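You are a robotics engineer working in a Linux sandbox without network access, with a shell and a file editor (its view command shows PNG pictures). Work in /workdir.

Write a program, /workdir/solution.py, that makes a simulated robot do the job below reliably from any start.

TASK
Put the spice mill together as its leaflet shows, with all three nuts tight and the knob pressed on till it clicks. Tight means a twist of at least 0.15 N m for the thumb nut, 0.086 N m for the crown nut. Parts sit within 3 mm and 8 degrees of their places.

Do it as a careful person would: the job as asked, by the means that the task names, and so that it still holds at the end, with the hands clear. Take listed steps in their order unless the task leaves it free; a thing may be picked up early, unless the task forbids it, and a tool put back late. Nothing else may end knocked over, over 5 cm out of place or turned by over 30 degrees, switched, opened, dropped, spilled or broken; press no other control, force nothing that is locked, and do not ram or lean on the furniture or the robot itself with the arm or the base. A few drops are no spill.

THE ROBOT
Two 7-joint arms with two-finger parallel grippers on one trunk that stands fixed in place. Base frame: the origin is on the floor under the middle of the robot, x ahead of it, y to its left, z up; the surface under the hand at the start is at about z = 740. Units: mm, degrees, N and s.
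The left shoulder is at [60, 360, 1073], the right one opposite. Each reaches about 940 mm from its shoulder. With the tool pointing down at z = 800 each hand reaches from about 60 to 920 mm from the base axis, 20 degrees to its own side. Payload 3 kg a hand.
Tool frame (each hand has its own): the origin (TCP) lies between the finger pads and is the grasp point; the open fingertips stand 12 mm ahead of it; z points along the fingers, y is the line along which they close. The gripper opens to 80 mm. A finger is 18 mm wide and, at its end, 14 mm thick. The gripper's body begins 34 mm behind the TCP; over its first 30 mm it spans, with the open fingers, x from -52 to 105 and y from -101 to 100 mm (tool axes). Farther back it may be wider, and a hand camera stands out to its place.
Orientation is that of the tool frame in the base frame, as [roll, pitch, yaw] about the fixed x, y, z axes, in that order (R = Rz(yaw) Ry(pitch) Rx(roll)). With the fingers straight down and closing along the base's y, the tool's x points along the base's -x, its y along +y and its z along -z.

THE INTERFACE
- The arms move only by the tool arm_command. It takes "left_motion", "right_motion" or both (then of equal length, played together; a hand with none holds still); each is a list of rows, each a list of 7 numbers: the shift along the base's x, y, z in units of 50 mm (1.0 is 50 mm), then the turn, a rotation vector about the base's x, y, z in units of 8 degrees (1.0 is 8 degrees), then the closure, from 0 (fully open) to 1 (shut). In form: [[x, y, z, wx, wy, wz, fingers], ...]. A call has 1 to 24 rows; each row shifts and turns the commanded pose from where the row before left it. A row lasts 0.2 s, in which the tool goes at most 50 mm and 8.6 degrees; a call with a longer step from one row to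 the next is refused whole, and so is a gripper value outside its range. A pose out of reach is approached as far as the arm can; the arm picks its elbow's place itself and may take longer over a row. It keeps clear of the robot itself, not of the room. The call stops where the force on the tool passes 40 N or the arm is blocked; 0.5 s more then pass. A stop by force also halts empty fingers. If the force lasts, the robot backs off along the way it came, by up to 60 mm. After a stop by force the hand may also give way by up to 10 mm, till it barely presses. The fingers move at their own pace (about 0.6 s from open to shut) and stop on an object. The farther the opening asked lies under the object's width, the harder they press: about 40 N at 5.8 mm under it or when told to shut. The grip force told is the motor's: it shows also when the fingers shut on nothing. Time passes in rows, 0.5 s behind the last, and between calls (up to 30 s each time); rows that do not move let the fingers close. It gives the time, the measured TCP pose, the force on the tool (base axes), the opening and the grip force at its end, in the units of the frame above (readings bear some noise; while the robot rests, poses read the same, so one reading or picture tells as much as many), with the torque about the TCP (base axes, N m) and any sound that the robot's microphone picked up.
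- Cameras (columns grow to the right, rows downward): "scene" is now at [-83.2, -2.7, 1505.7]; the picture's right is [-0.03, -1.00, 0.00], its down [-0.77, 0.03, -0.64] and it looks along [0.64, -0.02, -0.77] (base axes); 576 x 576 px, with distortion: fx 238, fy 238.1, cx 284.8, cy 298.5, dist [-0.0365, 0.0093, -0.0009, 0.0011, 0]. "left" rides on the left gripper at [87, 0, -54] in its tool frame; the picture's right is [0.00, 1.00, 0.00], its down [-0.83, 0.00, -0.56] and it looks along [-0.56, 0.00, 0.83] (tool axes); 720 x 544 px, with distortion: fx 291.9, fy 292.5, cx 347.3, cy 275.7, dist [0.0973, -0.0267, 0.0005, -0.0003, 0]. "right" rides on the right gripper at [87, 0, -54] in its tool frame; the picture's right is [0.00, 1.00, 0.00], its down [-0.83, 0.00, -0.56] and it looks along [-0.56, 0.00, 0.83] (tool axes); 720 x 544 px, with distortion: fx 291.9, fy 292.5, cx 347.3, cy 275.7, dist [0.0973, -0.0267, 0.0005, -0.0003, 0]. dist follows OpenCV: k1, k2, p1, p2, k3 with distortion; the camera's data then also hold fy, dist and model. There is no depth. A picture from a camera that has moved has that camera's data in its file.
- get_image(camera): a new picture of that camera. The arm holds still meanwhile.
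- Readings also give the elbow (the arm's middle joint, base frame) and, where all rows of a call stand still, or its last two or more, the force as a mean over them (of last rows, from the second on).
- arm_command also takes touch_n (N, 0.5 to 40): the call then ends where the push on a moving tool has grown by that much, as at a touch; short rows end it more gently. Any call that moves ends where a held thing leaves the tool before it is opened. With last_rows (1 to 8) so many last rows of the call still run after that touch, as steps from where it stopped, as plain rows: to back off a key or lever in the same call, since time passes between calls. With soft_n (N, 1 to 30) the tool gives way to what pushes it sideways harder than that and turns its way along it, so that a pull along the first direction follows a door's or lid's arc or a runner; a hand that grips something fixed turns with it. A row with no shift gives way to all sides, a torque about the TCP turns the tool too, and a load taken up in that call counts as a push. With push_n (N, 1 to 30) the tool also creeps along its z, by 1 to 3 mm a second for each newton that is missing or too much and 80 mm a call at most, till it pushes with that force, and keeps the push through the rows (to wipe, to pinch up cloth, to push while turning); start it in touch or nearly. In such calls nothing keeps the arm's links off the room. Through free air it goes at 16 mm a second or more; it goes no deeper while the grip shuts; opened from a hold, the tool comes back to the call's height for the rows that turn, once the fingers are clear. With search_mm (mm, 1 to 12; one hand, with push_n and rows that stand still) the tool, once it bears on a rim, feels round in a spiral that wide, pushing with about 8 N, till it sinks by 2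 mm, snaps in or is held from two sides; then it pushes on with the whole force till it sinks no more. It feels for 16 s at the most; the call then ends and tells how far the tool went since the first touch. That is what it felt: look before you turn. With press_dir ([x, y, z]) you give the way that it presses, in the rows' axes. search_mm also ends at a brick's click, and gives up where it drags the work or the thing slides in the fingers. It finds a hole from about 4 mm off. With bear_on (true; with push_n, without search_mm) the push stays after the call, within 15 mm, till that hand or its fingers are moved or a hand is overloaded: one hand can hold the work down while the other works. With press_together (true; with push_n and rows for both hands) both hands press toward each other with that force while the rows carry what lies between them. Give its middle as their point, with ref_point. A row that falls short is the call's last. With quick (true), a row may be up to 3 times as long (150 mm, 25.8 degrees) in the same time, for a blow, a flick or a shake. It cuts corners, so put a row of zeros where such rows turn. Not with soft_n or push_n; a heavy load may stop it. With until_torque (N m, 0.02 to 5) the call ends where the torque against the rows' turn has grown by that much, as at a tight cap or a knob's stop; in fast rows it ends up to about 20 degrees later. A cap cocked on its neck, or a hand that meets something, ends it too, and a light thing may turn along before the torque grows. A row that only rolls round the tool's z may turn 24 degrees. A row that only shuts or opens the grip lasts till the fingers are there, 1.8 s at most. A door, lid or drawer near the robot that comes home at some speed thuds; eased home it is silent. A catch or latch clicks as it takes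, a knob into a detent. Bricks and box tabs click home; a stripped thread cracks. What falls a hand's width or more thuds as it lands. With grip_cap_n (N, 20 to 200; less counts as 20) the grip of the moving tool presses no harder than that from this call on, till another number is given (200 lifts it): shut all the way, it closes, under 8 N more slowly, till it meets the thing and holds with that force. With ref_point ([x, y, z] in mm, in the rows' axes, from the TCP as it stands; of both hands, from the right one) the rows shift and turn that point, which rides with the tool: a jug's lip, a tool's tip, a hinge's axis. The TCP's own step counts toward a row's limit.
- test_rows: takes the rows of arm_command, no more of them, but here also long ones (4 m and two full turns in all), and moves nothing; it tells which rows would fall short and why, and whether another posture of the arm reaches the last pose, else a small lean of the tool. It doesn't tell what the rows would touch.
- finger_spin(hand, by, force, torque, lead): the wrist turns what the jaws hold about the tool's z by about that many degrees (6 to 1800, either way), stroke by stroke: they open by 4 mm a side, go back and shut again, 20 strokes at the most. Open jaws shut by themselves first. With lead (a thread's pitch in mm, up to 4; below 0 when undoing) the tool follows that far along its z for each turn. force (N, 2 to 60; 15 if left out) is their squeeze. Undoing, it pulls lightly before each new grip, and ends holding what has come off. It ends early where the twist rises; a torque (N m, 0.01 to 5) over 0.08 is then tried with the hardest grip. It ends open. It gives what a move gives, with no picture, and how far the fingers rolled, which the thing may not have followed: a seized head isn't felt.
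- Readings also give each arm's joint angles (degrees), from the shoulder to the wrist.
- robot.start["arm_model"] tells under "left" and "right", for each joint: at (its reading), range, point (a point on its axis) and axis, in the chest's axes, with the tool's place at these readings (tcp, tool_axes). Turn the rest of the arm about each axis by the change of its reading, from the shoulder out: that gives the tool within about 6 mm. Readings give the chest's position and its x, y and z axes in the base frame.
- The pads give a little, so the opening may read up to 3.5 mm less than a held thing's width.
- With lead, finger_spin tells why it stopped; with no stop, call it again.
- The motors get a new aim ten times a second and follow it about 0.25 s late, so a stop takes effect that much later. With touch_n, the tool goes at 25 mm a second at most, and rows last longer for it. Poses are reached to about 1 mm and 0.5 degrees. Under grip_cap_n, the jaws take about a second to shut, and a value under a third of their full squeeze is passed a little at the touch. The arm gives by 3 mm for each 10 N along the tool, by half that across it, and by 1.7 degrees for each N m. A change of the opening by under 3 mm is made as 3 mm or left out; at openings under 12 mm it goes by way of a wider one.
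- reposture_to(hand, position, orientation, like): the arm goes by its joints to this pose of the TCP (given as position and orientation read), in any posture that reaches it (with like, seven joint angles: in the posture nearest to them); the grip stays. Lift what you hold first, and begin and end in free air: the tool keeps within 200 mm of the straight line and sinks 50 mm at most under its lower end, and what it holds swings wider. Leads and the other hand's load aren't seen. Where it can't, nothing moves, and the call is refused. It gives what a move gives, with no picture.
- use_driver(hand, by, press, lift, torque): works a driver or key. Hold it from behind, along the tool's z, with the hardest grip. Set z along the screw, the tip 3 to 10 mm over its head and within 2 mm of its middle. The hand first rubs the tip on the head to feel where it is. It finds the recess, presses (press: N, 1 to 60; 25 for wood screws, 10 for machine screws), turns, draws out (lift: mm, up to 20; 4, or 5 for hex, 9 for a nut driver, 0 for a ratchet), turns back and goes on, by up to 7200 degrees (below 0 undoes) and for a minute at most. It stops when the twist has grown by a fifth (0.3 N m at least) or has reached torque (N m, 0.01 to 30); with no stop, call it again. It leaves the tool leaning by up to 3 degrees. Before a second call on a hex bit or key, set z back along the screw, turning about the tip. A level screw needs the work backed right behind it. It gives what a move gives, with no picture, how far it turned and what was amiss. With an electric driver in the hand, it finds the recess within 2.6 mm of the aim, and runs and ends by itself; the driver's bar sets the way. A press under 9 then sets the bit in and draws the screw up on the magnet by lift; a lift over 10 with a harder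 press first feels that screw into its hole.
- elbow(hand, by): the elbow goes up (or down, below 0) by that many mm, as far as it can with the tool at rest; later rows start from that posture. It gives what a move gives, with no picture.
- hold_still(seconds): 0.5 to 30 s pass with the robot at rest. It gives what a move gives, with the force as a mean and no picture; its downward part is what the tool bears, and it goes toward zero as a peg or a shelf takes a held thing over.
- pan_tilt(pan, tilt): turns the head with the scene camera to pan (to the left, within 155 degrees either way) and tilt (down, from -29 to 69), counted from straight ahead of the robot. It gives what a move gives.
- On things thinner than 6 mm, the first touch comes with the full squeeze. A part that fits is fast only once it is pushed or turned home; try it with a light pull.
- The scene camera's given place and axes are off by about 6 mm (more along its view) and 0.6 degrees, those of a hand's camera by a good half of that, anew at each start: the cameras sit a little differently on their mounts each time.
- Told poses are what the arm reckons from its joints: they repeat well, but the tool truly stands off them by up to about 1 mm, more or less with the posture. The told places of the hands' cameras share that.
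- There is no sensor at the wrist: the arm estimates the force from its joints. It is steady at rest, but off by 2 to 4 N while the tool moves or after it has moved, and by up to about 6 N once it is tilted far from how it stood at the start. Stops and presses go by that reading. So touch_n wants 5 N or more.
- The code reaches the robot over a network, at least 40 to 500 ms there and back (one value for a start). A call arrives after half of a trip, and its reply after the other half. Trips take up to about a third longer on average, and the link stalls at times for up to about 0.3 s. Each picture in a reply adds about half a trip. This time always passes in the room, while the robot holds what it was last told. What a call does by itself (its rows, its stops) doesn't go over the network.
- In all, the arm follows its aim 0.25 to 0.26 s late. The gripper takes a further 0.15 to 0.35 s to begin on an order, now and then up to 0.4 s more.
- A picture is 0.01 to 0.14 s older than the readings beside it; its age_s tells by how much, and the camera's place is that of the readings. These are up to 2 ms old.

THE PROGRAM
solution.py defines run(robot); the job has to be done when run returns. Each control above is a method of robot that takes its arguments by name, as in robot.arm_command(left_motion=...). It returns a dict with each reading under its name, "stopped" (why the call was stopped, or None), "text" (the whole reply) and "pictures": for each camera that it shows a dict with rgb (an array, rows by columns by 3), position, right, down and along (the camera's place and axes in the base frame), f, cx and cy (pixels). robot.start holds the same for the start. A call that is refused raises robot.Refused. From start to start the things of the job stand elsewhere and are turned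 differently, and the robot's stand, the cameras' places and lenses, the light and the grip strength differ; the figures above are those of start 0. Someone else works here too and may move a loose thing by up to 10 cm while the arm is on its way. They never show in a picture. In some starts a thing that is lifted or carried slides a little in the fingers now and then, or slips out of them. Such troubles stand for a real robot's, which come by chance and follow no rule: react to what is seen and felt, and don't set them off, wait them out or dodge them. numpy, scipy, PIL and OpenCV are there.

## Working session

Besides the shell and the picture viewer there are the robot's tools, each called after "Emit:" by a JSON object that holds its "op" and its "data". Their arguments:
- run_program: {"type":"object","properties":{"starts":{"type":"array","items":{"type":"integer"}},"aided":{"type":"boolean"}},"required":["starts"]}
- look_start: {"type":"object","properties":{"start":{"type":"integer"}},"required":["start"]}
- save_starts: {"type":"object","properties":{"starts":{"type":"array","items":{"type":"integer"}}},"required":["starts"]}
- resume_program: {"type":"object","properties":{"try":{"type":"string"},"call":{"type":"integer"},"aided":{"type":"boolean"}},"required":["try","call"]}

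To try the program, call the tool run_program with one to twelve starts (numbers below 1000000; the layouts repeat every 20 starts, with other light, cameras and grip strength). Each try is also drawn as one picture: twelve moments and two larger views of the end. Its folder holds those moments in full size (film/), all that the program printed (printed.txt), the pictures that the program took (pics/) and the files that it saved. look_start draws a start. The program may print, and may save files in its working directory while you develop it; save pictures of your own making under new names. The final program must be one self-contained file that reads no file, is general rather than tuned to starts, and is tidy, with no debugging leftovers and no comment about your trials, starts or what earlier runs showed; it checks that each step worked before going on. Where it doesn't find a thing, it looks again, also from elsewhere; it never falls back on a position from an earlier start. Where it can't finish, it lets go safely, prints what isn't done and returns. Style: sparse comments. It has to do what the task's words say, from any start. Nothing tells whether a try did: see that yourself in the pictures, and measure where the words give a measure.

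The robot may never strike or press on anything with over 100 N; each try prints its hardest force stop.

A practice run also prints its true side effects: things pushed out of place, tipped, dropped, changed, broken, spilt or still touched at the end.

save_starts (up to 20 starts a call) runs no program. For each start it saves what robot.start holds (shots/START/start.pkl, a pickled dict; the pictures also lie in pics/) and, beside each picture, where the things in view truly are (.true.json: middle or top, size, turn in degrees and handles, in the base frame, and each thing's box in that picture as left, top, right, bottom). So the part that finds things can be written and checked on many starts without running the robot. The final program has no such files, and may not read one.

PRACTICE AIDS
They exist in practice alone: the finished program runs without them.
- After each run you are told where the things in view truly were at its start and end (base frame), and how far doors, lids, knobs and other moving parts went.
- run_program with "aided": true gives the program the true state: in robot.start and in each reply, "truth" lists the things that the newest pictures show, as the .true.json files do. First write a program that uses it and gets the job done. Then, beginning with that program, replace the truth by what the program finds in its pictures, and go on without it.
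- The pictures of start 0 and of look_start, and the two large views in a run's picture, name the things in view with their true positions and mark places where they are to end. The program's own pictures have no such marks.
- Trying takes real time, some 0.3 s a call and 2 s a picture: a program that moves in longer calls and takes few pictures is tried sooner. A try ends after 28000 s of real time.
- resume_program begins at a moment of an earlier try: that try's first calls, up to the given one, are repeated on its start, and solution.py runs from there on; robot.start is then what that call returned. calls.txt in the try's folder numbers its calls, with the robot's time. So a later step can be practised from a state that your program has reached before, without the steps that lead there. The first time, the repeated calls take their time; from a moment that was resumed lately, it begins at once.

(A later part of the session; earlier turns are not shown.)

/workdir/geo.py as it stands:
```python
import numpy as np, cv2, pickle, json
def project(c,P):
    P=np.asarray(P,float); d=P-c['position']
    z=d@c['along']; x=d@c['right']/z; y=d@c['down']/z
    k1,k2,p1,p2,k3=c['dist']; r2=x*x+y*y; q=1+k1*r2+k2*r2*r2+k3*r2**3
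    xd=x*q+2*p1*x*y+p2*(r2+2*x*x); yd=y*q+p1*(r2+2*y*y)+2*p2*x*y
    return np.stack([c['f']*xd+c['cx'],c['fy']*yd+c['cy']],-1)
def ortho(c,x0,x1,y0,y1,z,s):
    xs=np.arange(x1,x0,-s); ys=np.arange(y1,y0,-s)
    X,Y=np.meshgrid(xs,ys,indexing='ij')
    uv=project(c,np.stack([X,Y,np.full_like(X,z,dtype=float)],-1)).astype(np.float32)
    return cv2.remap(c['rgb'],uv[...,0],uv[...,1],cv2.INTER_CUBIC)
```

Emit:
{"op": "run_program", "data": {"starts": [1], "aided": true}}

```text
start 1: the program ran to its end; ended at 123 s after 96 calls; force stops 1, the hardest at 183 N; side effects: none; picture: runs/004_start1/film.png
truly, at the start (base frame, mm): spice mill box middle [659.0, 31.0, 788.0], turned -90.0 degrees; mill drawer middle [722.0, -292.0, 760.0], turned 179.0 degrees; mill spindle middle [516.0, 177.0, 798.0], turned -80.0 degrees; cone burr middle [418.0, 260.0, 750.0], turned -86.0 degrees; ring burr middle [688.0, 185.0, 748.0], turned -155.0 degrees; brass spacer middle [472.0, -27.0, 750.0], turned -97.0 degrees; mill hopper middle [698.0, 337.0, 761.0], turned -98.0 degrees; nylon washer middle [744.0, -98.0, 742.0], turned 147.0 degrees; copper collar middle [427.0, -102.0, 744.0], turned -162.0 degrees; mill crank middle [559.0, -123.0, 750.0], turned -176.0 degrees; thumb nut middle [538.0, -68.0, 747.0], turned 145.0 degrees; thumb nut middle [686.0, -113.0, 747.0], turned 161.0 degrees; crown nut middle [643.0, -163.0, 749.0], turned 8.0 degrees; crank knob middle [623.0, -283.0, 753.0], turned 119.0 degrees; spindle block middle [516.0, 177.0, 751.0], turned -80.0 degrees; spice mill leaflet middle [909.0, 40.0, 873.0], turned -90.0 degrees
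truly, at the end (base frame, mm): spice mill box middle [656.0, 33.0, 788.0], turned -92.0 degrees; mill drawer middle [722.0, -292.0, 760.0], turned 179.0 degrees; mill spindle middle [517.0, 177.0, 798.0], turned -80.0 degrees; cone burr middle [418.0, 260.0, 750.0], turned -86.0 degrees; ring burr middle [688.0, 185.0, 748.0], turned -155.0 degrees; brass spacer middle [472.0, -27.0, 750.0], turned -97.0 degrees; mill hopper middle [698.0, 337.0, 761.0], turned -98.0 degrees; nylon washer middle [744.0, -98.0, 742.0], turned 147.0 degrees; copper collar middle [427.0, -102.0, 744.0], turned -162.0 degrees; mill crank middle [518.0, -160.0, 750.0], turned -173.0 degrees; thumb nut middle [538.0, -68.0, 747.0], turned 145.0 degrees; thumb nut middle [686.0, -113.0, 747.0], turned 161.0 degrees; crown nut middle [643.0, -163.0, 749.0], turned 8.0 degrees; crank knob middle [623.0, -283.0, 753.0], turned 119.0 degrees; orange dot key middle [620.0, -415.0, 749.0], turned -90.0 degrees; sharp key middle [645.0, -462.0, 754.0], turned -90.0 degrees
[-0.7, -1.5, -2.2] w 80.1 None t 79.3 []
go right [ 600.5 -123.   920. ] err [-0.  -0.3 -0.6] [-0.2  0.2  0.1] F [0.3, -0.3, -0.9] w 80.1 None t 81.0 []
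go right [ 600.5 -123.   786.6] err [2.8 0.8 6.6] [ 2.5 -1.4  0.7] F [-5.3, -0.5, 16.3] w 80.1 None t 82.3 []
go right [ 584.2 -123.   787. ] err [-0.4 -2.9 -3.6] [ 0.   0.8 -2.6] F [3.5, -4.6, 2.1] w 80.1 None t 84.2 []
go right [ 561.  -111.8  798. ] err [-2.2  2.5 -3.2] [-0.7 -1.5  0.7] F [-0.5, -0.1, -1.6] w 80.1 None t 87.2 []
go right [ 558.8 -109.3  920. ] err [-0.8 -0.5  0.2] [-0.  -0.  -0.2] F [0.6, -0.3, -3.8] w 80.1 None t 88.6 []
go right [ 684.5 -163.   920. ] err [-0.1  0.5  1.1] [ 0.2 -0.3 -0.2] F [-1.5, -0.5, -1.7] w 80.1 None t 91.7 []
go right [ 684.5 -163.   796.6] err [ 0.4  0.3 -0.4] [-0.2  0.2  0. ] F [-0.5, 1.5, 2.3] w 80.1 None t 92.9 []
go right [ 662.6 -163.   795.3] err [-1.3 -0.8 -0.7] [ 0.  -0.1  0.1] F [0.6, -0.1, -0.1] w 80.1 None t 94.8 []
go right [ 661.3 -163.8  920. ] err [0.9 0.  0.4] [0. 0. 0.] F [-0.8, -0.4, -0.7] w 80.1 None t 96.2 []
go right [ 758. -120.  920.] err [-0.9  0.4 -0.3] [-0.1  0.2  0.1] F [-2.0, -0.5, -0.8] w 80.1 None t 97.5 []
go right [ 758.  -120.   803.5] err [1.3 0.5 0.4] [ 0.  -0.1  0.1] F [-0.6, 0.6, -1.1] w 80.1 None t 98.7 []
go right [ 759.3 -119.5  920. ] err [-1.1 -0.4 -1. ] [-0.1  0.1 -0. ] F [1.2, 0.3, -0.2] w 80.1 None t 100.2 []
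go right [ 664.5 -283.   920. ] err [ 1.  -0.2  0.5] [ 0.2 -0.2 -0.2] F [-1.1, 3.0, 0.5] w 80.1 None t 102.0 []
go right [ 664.5 -283.   796.6] err [0.3 0.4 0.4] [-0.4  0.2 -0.1] F [-1.4, 3.0, -0.5] w 80.1 None t 103.2 []
go right [ 642.6 -283.   795.3] err [-0.7 -0.3 -0.7] [ 0.1 -0.3  0.1] F [0.8, -0.8, 0.0] w 80.1 None t 105.0 []
go right [ 625.2 -286.8  805.1] err [-0.1  0.3  1.4] [ 0.   0.1 -0.1] F [-2.0, 1.4, -1.0] w 80.1 None t 107.5 []
go right [ 625.1 -286.5  920. ] err [-0.3  0.5 -0.9] [-0.   0.1  0.3] F [-0.1, -0.4, -1.3] w 80.1 None t 109.0 []
go right [ 763.4 -292.   920. ] err [-15.5   0.   -1.2] [-2.5 -4.2 -6.2] F [-1.0, 0.6, -0.5] w 80.1 None t 111.8 []
go right [ 763.4 -292.   826.6] err [-16.    0.5  86.9] [-2.6 -4.1 -5.8] F [-0.1, 0.5, -0.2] w 80.1 None t 112.7 []
go right [ 712.5 -292.   829.5] err [-0.3 -0.6  0. ] [ 0.5  0.2 -0.1] F [0.7, -0.8, -0.9] w 80.1 None t 115.0 []
go right [ 720.5 -283.6  846.6] err [ 1.  -0.2  0.3] [-0.1  0.3 -0.3] F [-2.0, -1.7, -1.3] w 80.1 None t 118.1 []
go right [ 720.5 -300.4  846.6] err [0.9 0.1 0.3] [-0.2 -0.1  0.6] F [-2.2, 0.9, -0.8] w 80.1 None t 123.1 []
```

```bash
cd /workdir/runs/004_start1; grep -v "None t" printed.txt | cut -c1-250; awk '{print NR": "$0}' printed.txt | sed -n 44,56p | cut -c1-160; ls film
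```

```text
go right [513.5 -27.  786.6] err [-0.2  0.2 22.1] [0.1 0.  0. ] F [-3.1, 0.1, 0.9] w 80.1 stopped in row 3 (right hand): the force on the tool passed its limit at 183 N (the readings are from after the stop); the commanded pose is now the measured on
44: go right [ 561.  -111.8  798. ] err [-2.2  2.5 -3.2] [-0.7 -1.5  0.7] F [-0.5, -0.1, -1.6] w 80.1 None t 87.2 []
45: go right [ 558.8 -109.3  920. ] err [-0.8 -0.5  0.2] [-0.  -0.  -0.2] F [0.6, -0.3, -3.8] w 80.1 None t 88.6 []
46: go right [ 684.5 -163.   920. ] err [-0.1  0.5  1.1] [ 0.2 -0.3 -0.2] F [-1.5, -0.5, -1.7] w 80.1 None t 91.7 []
47: go right [ 684.5 -163.   796.6] err [ 0.4  0.3 -0.4] [-0.2  0.2  0. ] F [-0.5, 1.5, 2.3] w 80.1 None t 92.9 []
48: go right [ 662.6 -163.   795.3] err [-1.3 -0.8 -0.7] [ 0.  -0.1  0.1] F [0.6, -0.1, -0.1] w 80.1 None t 94.8 []
49: go right [ 661.3 -163.8  920. ] err [0.9 0.  0.4] [0. 0. 0.] F [-0.8, -0.4, -0.7] w 80.1 None t 96.2 []
50: go right [ 758. -120.  920.] err [-0.9  0.4 -0.3] [-0.1  0.2  0.1] F [-2.0, -0.5, -0.8] w 80.1 None t 97.5 []
51: go right [ 758.  -120.   803.5] err [1.3 0.5 0.4] [ 0.  -0.1  0.1] F [-0.6, 0.6, -1.1] w 80.1 None t 98.7 []
52: go right [ 759.3 -119.5  920. ] err [-1.1 -0.4 -1. ] [-0.1  0.1 -0. ] F [1.2, 0.3, -0.2] w 80.1 None t 100.2 []
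53: go right [ 664.5 -283.   920. ] err [ 1.  -0.2  0.5] [ 0.2 -0.2 -0.2] F [-1.1, 3.0, 0.5] w 80.1 None t 102.0 []
54: go right [ 664.5 -283.   796.6] err [0.3 0.4 0.4] [-0.4  0.2 -0.1] F [-1.4, 3.0, -0.5] w 80.1 None t 103.2 []
55: go right [ 642.6 -283.   795.3] err [-0.7 -0.3 -0.7] [ 0.1 -0.3  0.1] F [0.8, -0.8, 0.0] w 80.1 None t 105.0 []
56: go right [ 625.2 -286.8  805.1] err [-0.1  0.3  1.4] [ 0.   0.1 -0.1] F [-2.0, 1.4, -1.0] w 80.1 None t 107.5 []
00_0s.png
01_11s.png
02_23s.png
03_35s.png
04_46s.png
05_58s.png
06_65s.png
07_75s.png
08_87s.png
09_99s.png
10_112s.png
11_123s.png
```

View /workdir/runs/004_start1/film.png

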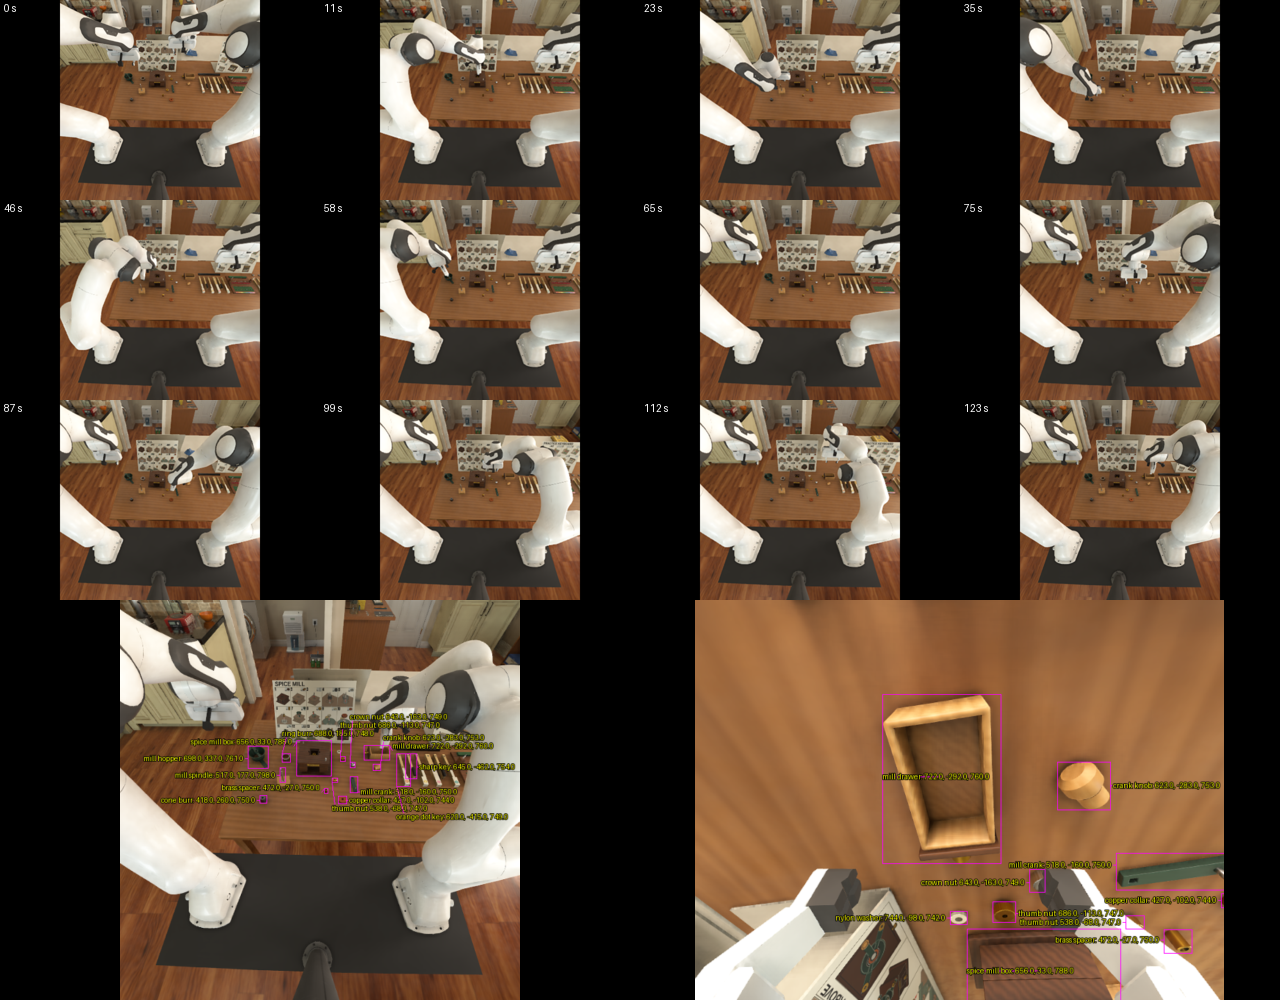

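```bash
cd /workdir; cat > mont.py <<'E'
import sys,cv2,numpy as np,glob
def mont(files,out,cols=2,scale=1.0,crop=None,flip=True):
    ims=[]
    for f in files:
        a=cv2.imread(f)
        if crop: a=a[crop[1]:crop[3],crop[0]:crop[2]]
        if flip: a=a[::-1,::-1]
        a=cv2.resize(a,None,fx=scale,fy=scale,interpolation=cv2.INTER_CUBIC if scale>1 else cv2.INTER_AREA)
        cv2.putText(a,f.split('/')[-1][:-4],(5,18),0,.6,(0,255,255),2); ims.append(a)
    while len(ims)%cols: ims.append(ims[0]*0)
    cv2.imwrite(out,np.vstack([np.hstack(ims[i:i+cols]) for i in range(0,len(ims),cols)]))
E
python3 -c "
from mont import *
d='runs/004_start1/'
mont([d+n+'.png' for n in ['box0','box1','box2','boxf0']],'pics/a.png',2,1.2,(30,0,690,470))
mont([d+n+'.png' for n in ['hop0','hop1','hop2','hop3']],'pics/b.png',2,2,(160,110,540,420))
"
```

```text
(no output)
```

View /workdir/pics/a.png

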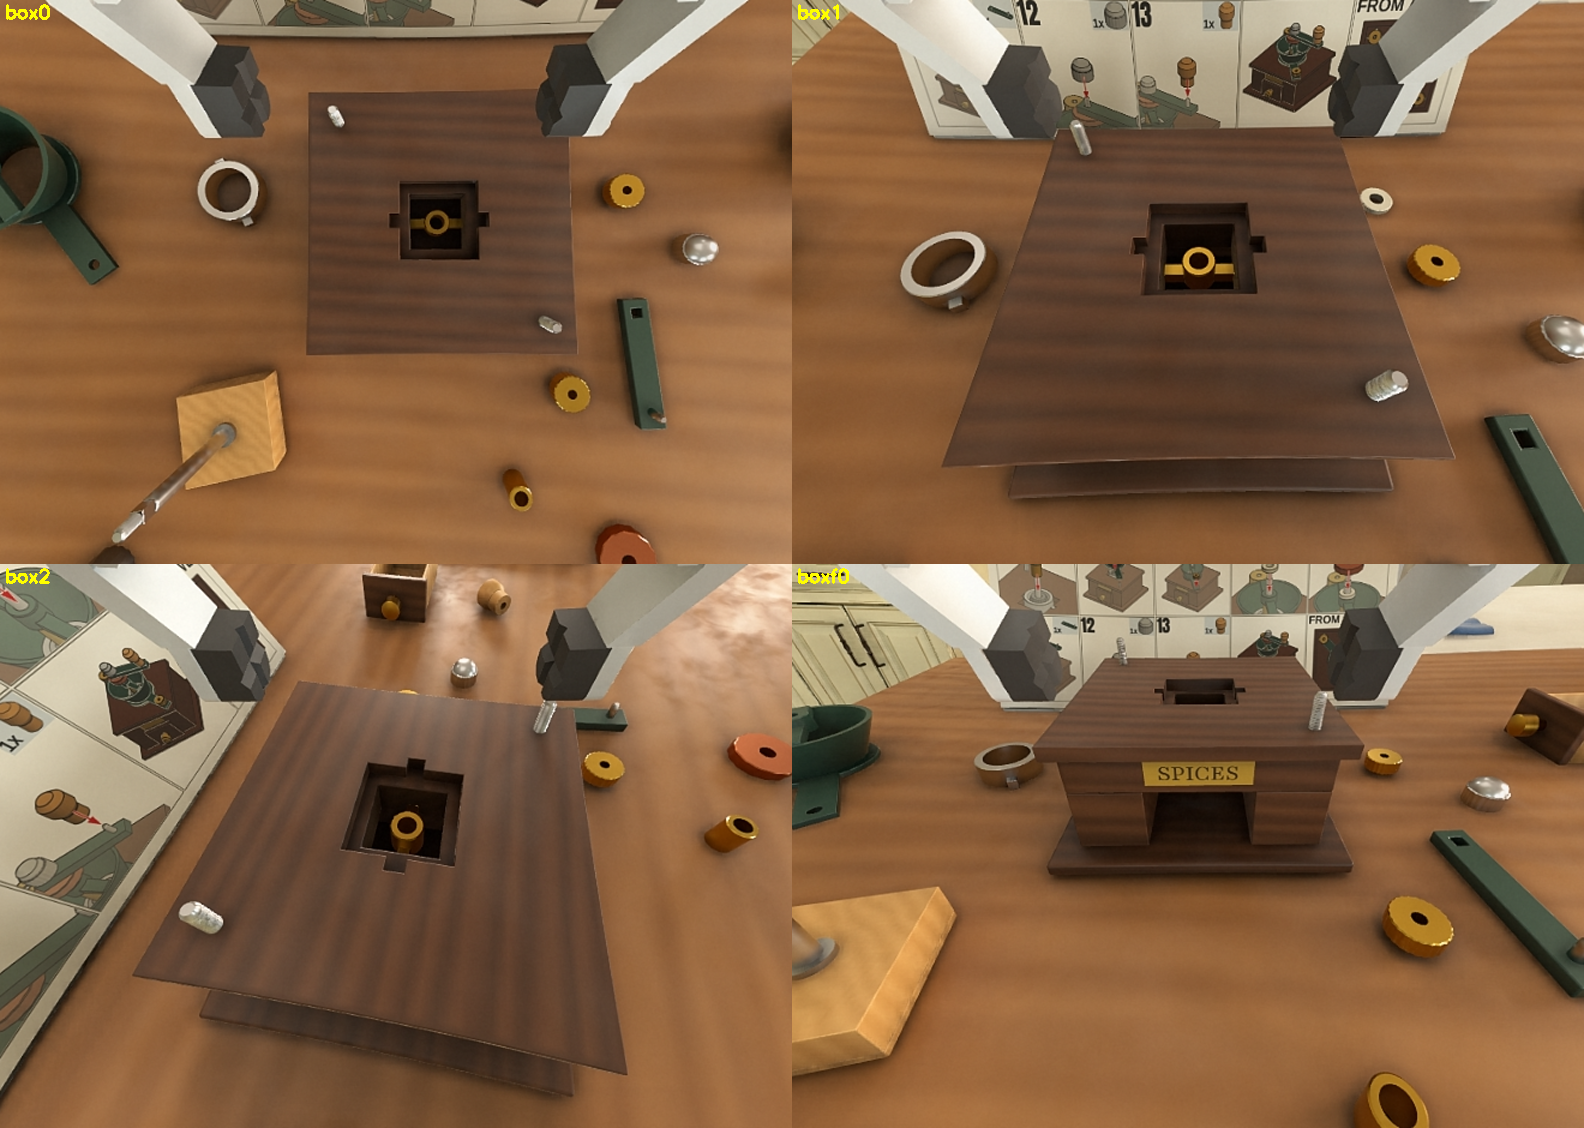

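View /workdir/pics/b.png

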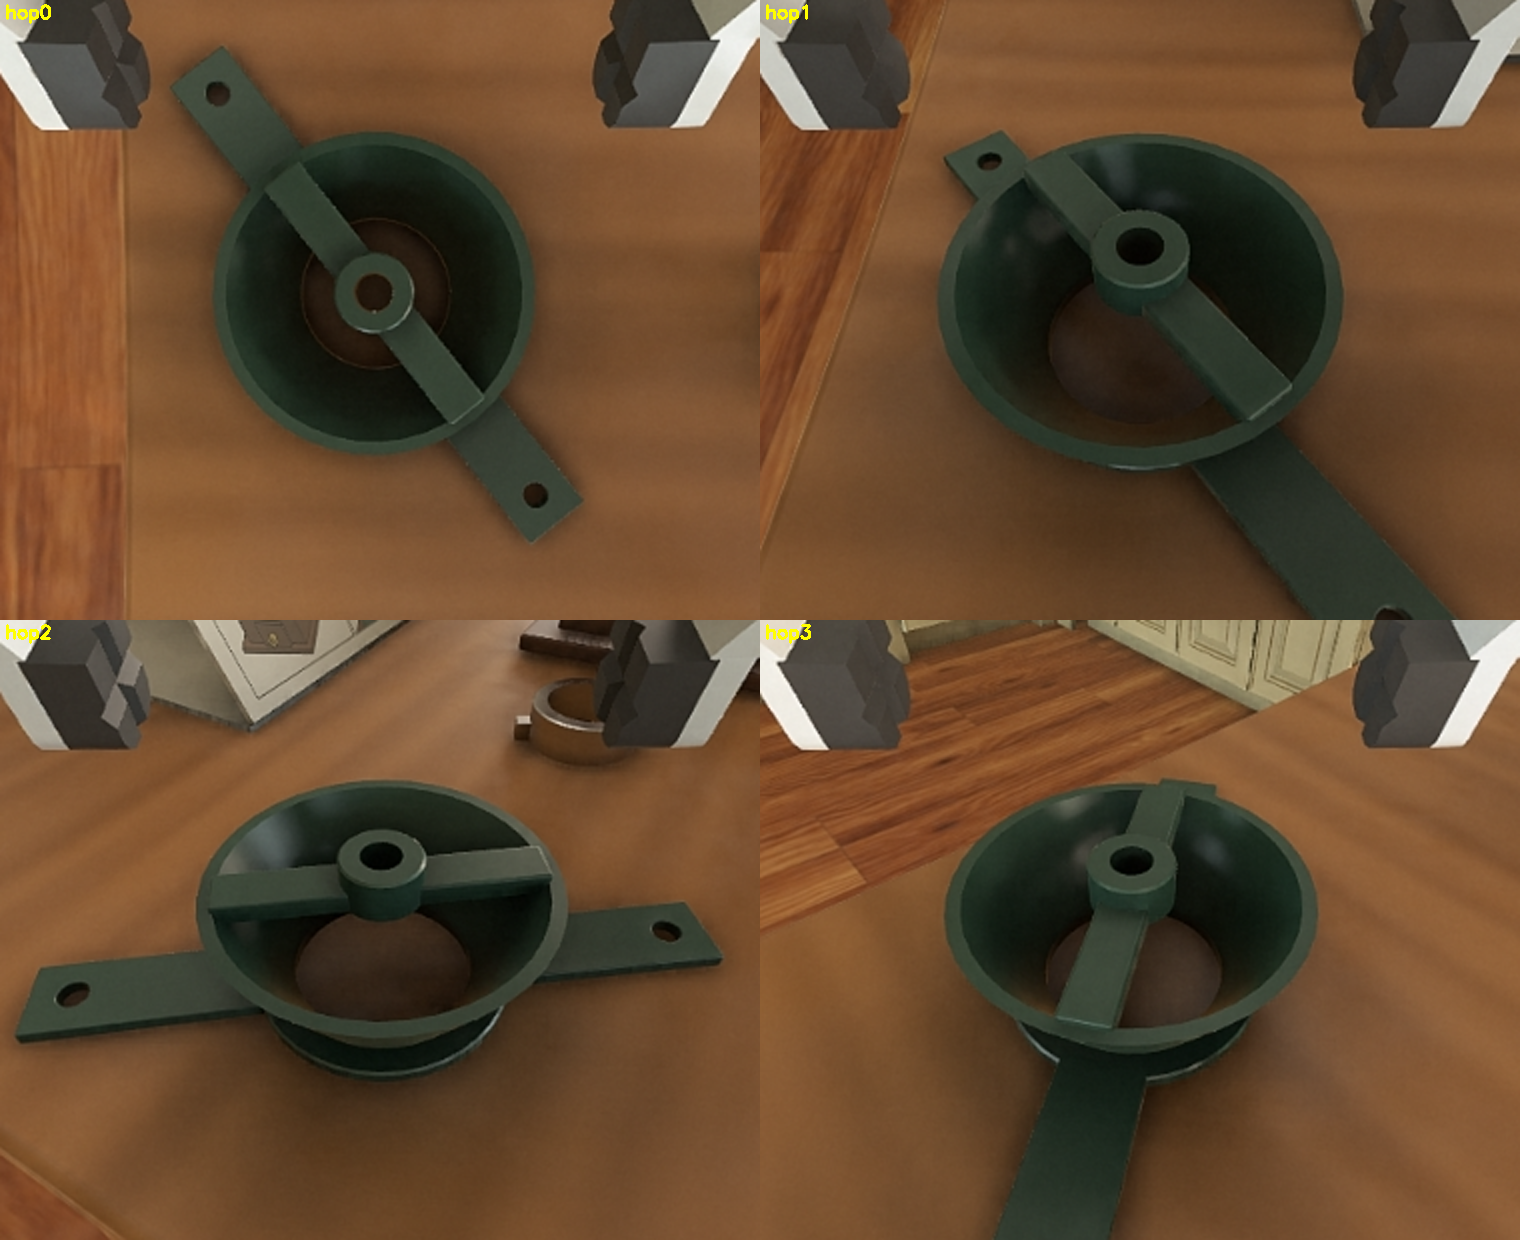

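```bash
cd /workdir; python3 -c "
from mont import *
d='runs/004_start1/'
mont([d+n+'.png' for n in ['cone0','cone2','ring1','spac1','col1','crown1','knob0','knob1','knob2']],'pics/a.png',3,3.2,(265,205,425,345))
mont([d+n+'.png' for n in ['spin0','crank2','draw1','draw2']],'pics/b.png',2,2,(150,110,540,430))
"
```

```text
(no output)
```

View /workdir/pics/a.png

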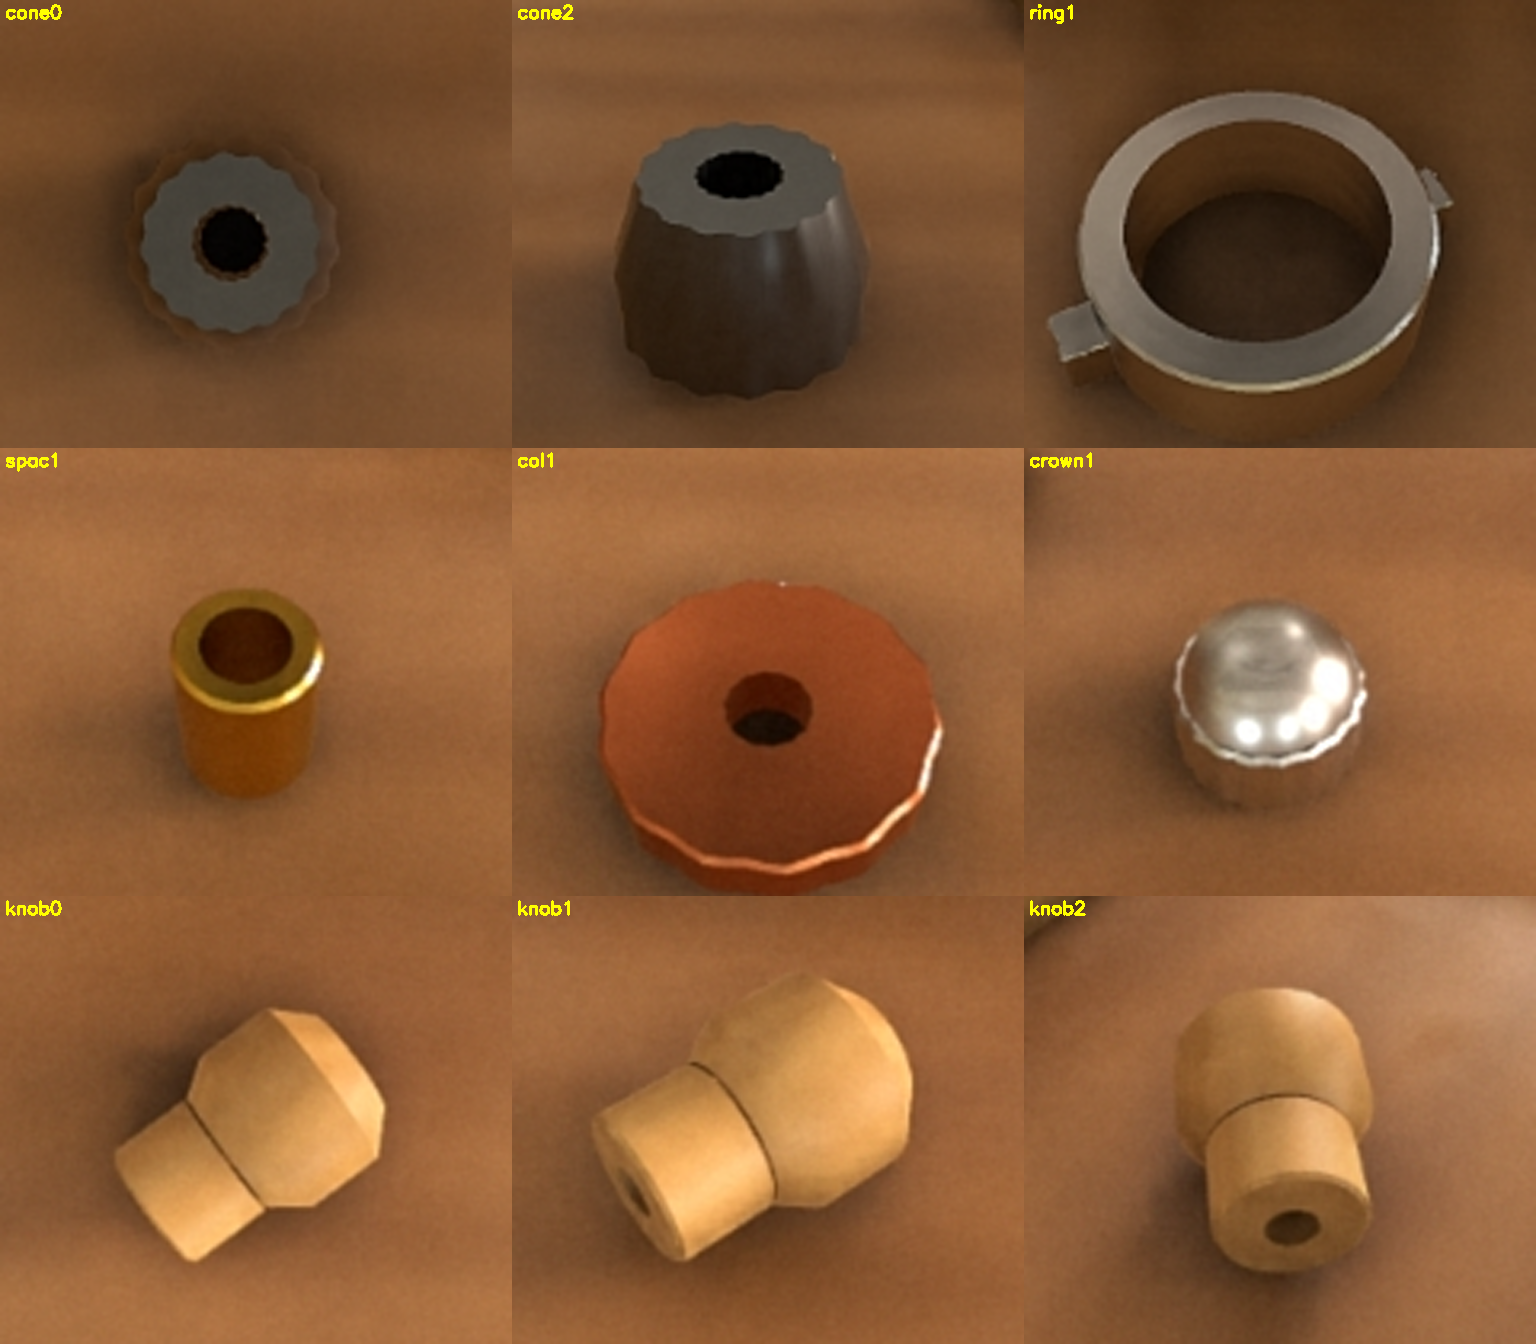

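View /workdir/pics/b.png

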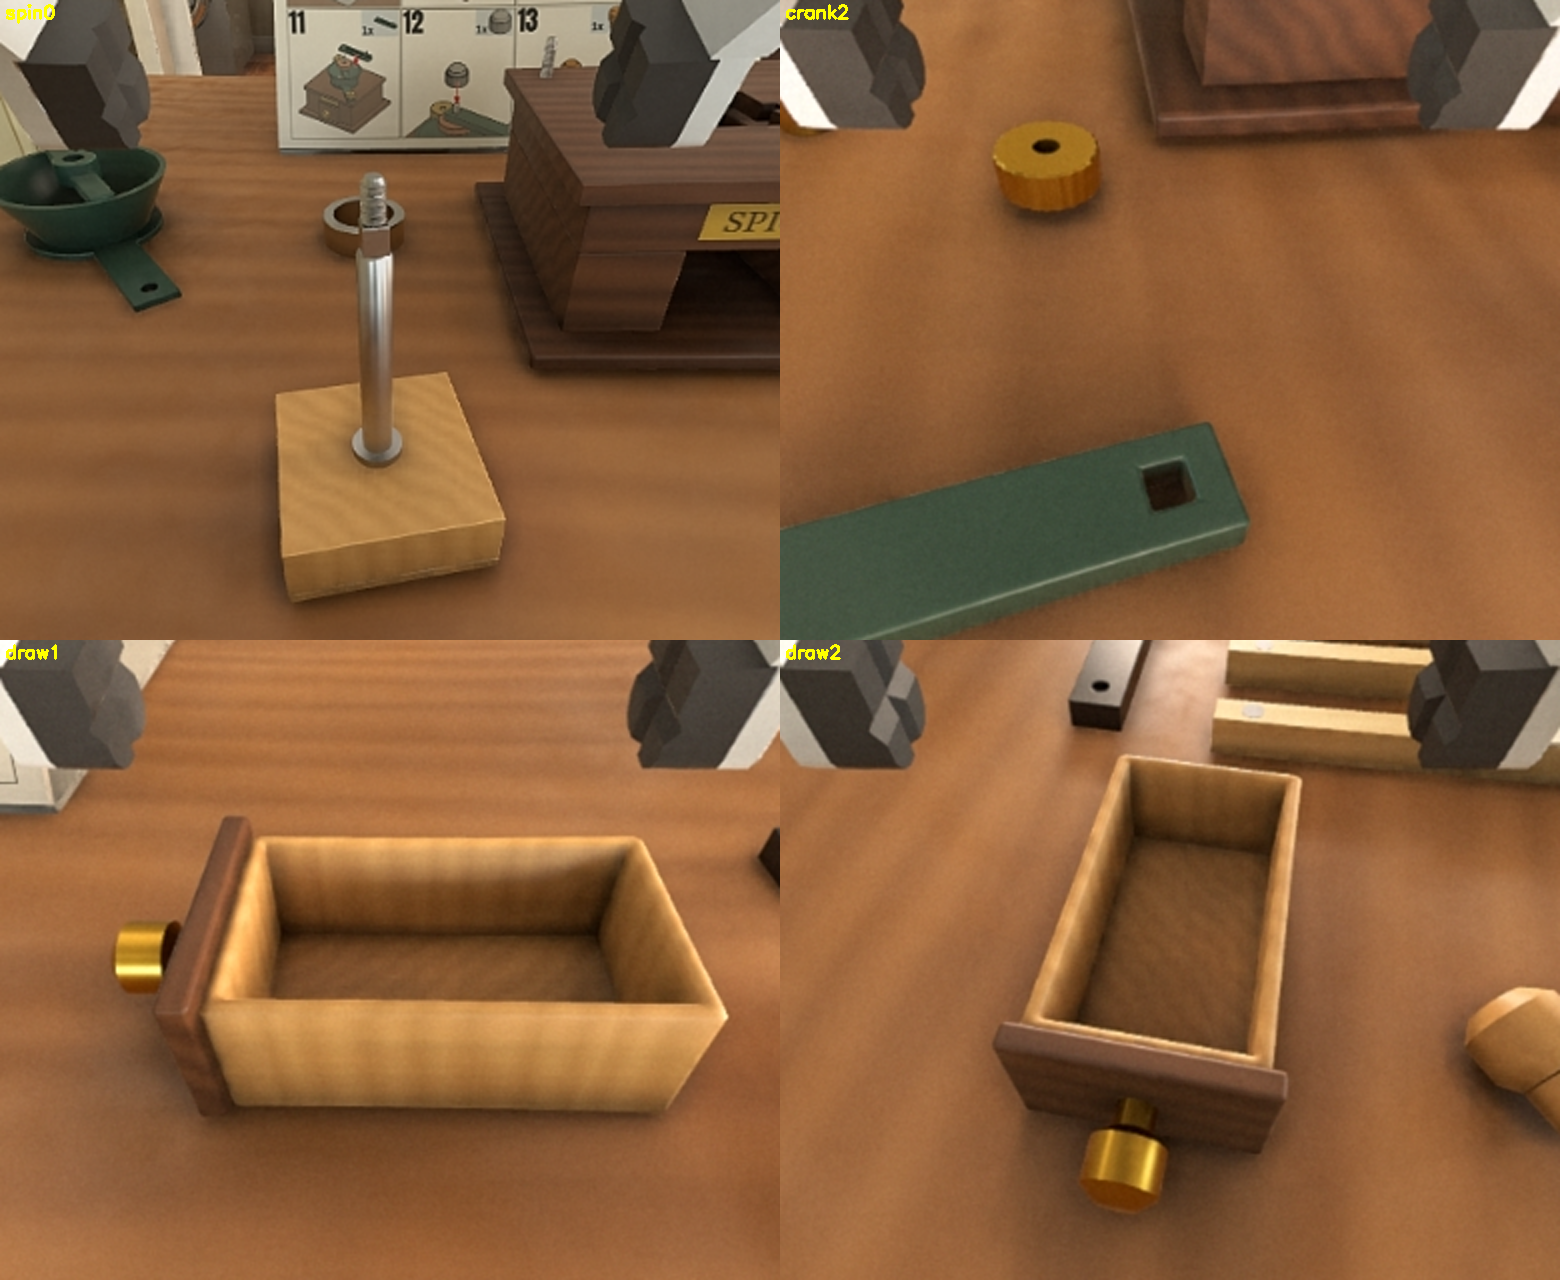

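```bash
cd /workdir; cat > meas.py <<'E'
from geo import *
def plane(c,o,a,b,ra,rb,s,grid=5,lab=10):
    o,a,b=[np.array(v,float) for v in (o,a,b)]
    A=np.arange(ra[0],ra[1],s); Bv=np.arange(rb[1],rb[0],-s)
    P=o+A[None,:,None]*a+Bv[:,None,None]*b
    uv=project(c,P).astype(np.float32)
    im=cv2.remap(c['rgb'],uv[...,0],uv[...,1],cv2.INTER_CUBIC)[...,::-1].copy()
    im=np.clip((im/255.)**.7*255,0,255).astype(np.uint8)
    ov=im.copy()
    for v in np.arange(np.ceil(ra[0]/grid)*grid,ra[1],grid):
        x=int(round((v-ra[0])/s)); cv2.line(ov,(x,0),(x,im.shape[0]),(255,255,0),1)
    for v in np.arange(np.ceil(rb[0]/grid)*grid,rb[1],grid):
        y=int(round((rb[1]-v)/s)); cv2.line(ov,(0,y),(im.shape[1],y),(255,255,0),1)
    im=cv2.addWeighted(im,.75,ov,.25,0)
    for v in np.arange(np.ceil(ra[0]/lab)*lab,ra[1],lab):
        cv2.putText(im,str(int(v)),(int(round((v-ra[0])/s))-8,12),0,.4,(255,255,255),1)
    for v in np.arange(np.ceil(rb[0]/lab)*lab,rb[1],lab):
        cv2.putText(im,str(int(v)),(0,int(round((rb[1]-v)/s))+4),0,.4,(255,255,255),1)
    return im
def L(n,d='runs/004_start1/'): return pickle.load(open(d+n+'.pkl','rb'))
def side(c,o,ra,rb,s,**k):
    d=np.array(o,float)-c['position']; d[2]=0; d/=np.linalg.norm(d)
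    return plane(c,o,[d[1],-d[0],0],[0,0,1],ra,rb,s,**k)
def hs(ims):
    h=max(i.shape[0] for i in ims)
    return np.hstack([np.pad(i,((0,h-i.shape[0]),(0,4),(0,0))) for i in ims])
def vs(ims):
    w=max(i.shape[1] for i in ims)
    return np.vstack([np.pad(i,((0,4),(0,w-i.shape[1]),(0,0))) for i in ims])
E
python3 -c "
from meas import *
a=plane(L('box0'),[659,31,820],[0,-1,0],[1,0,0],(-90,90),(-90,90),.2)
b=side(L('spin0'),[516,177,740],(-15,15),(10,120),.122)
c=plane(L('boxf0'),[659-75,31,740],[0,-1,0],[0,0,1],(-90,90),(-10,100),.2)
d=plane(L('box0'),[659,31,805],[0,-1,0],[1,0,0],(-30,30),(-30,30),.11)
cv2.imwrite('pics/a.png',vs([hs([a,b]),hs([c,d])]))
"
```

```text
(no output)
```

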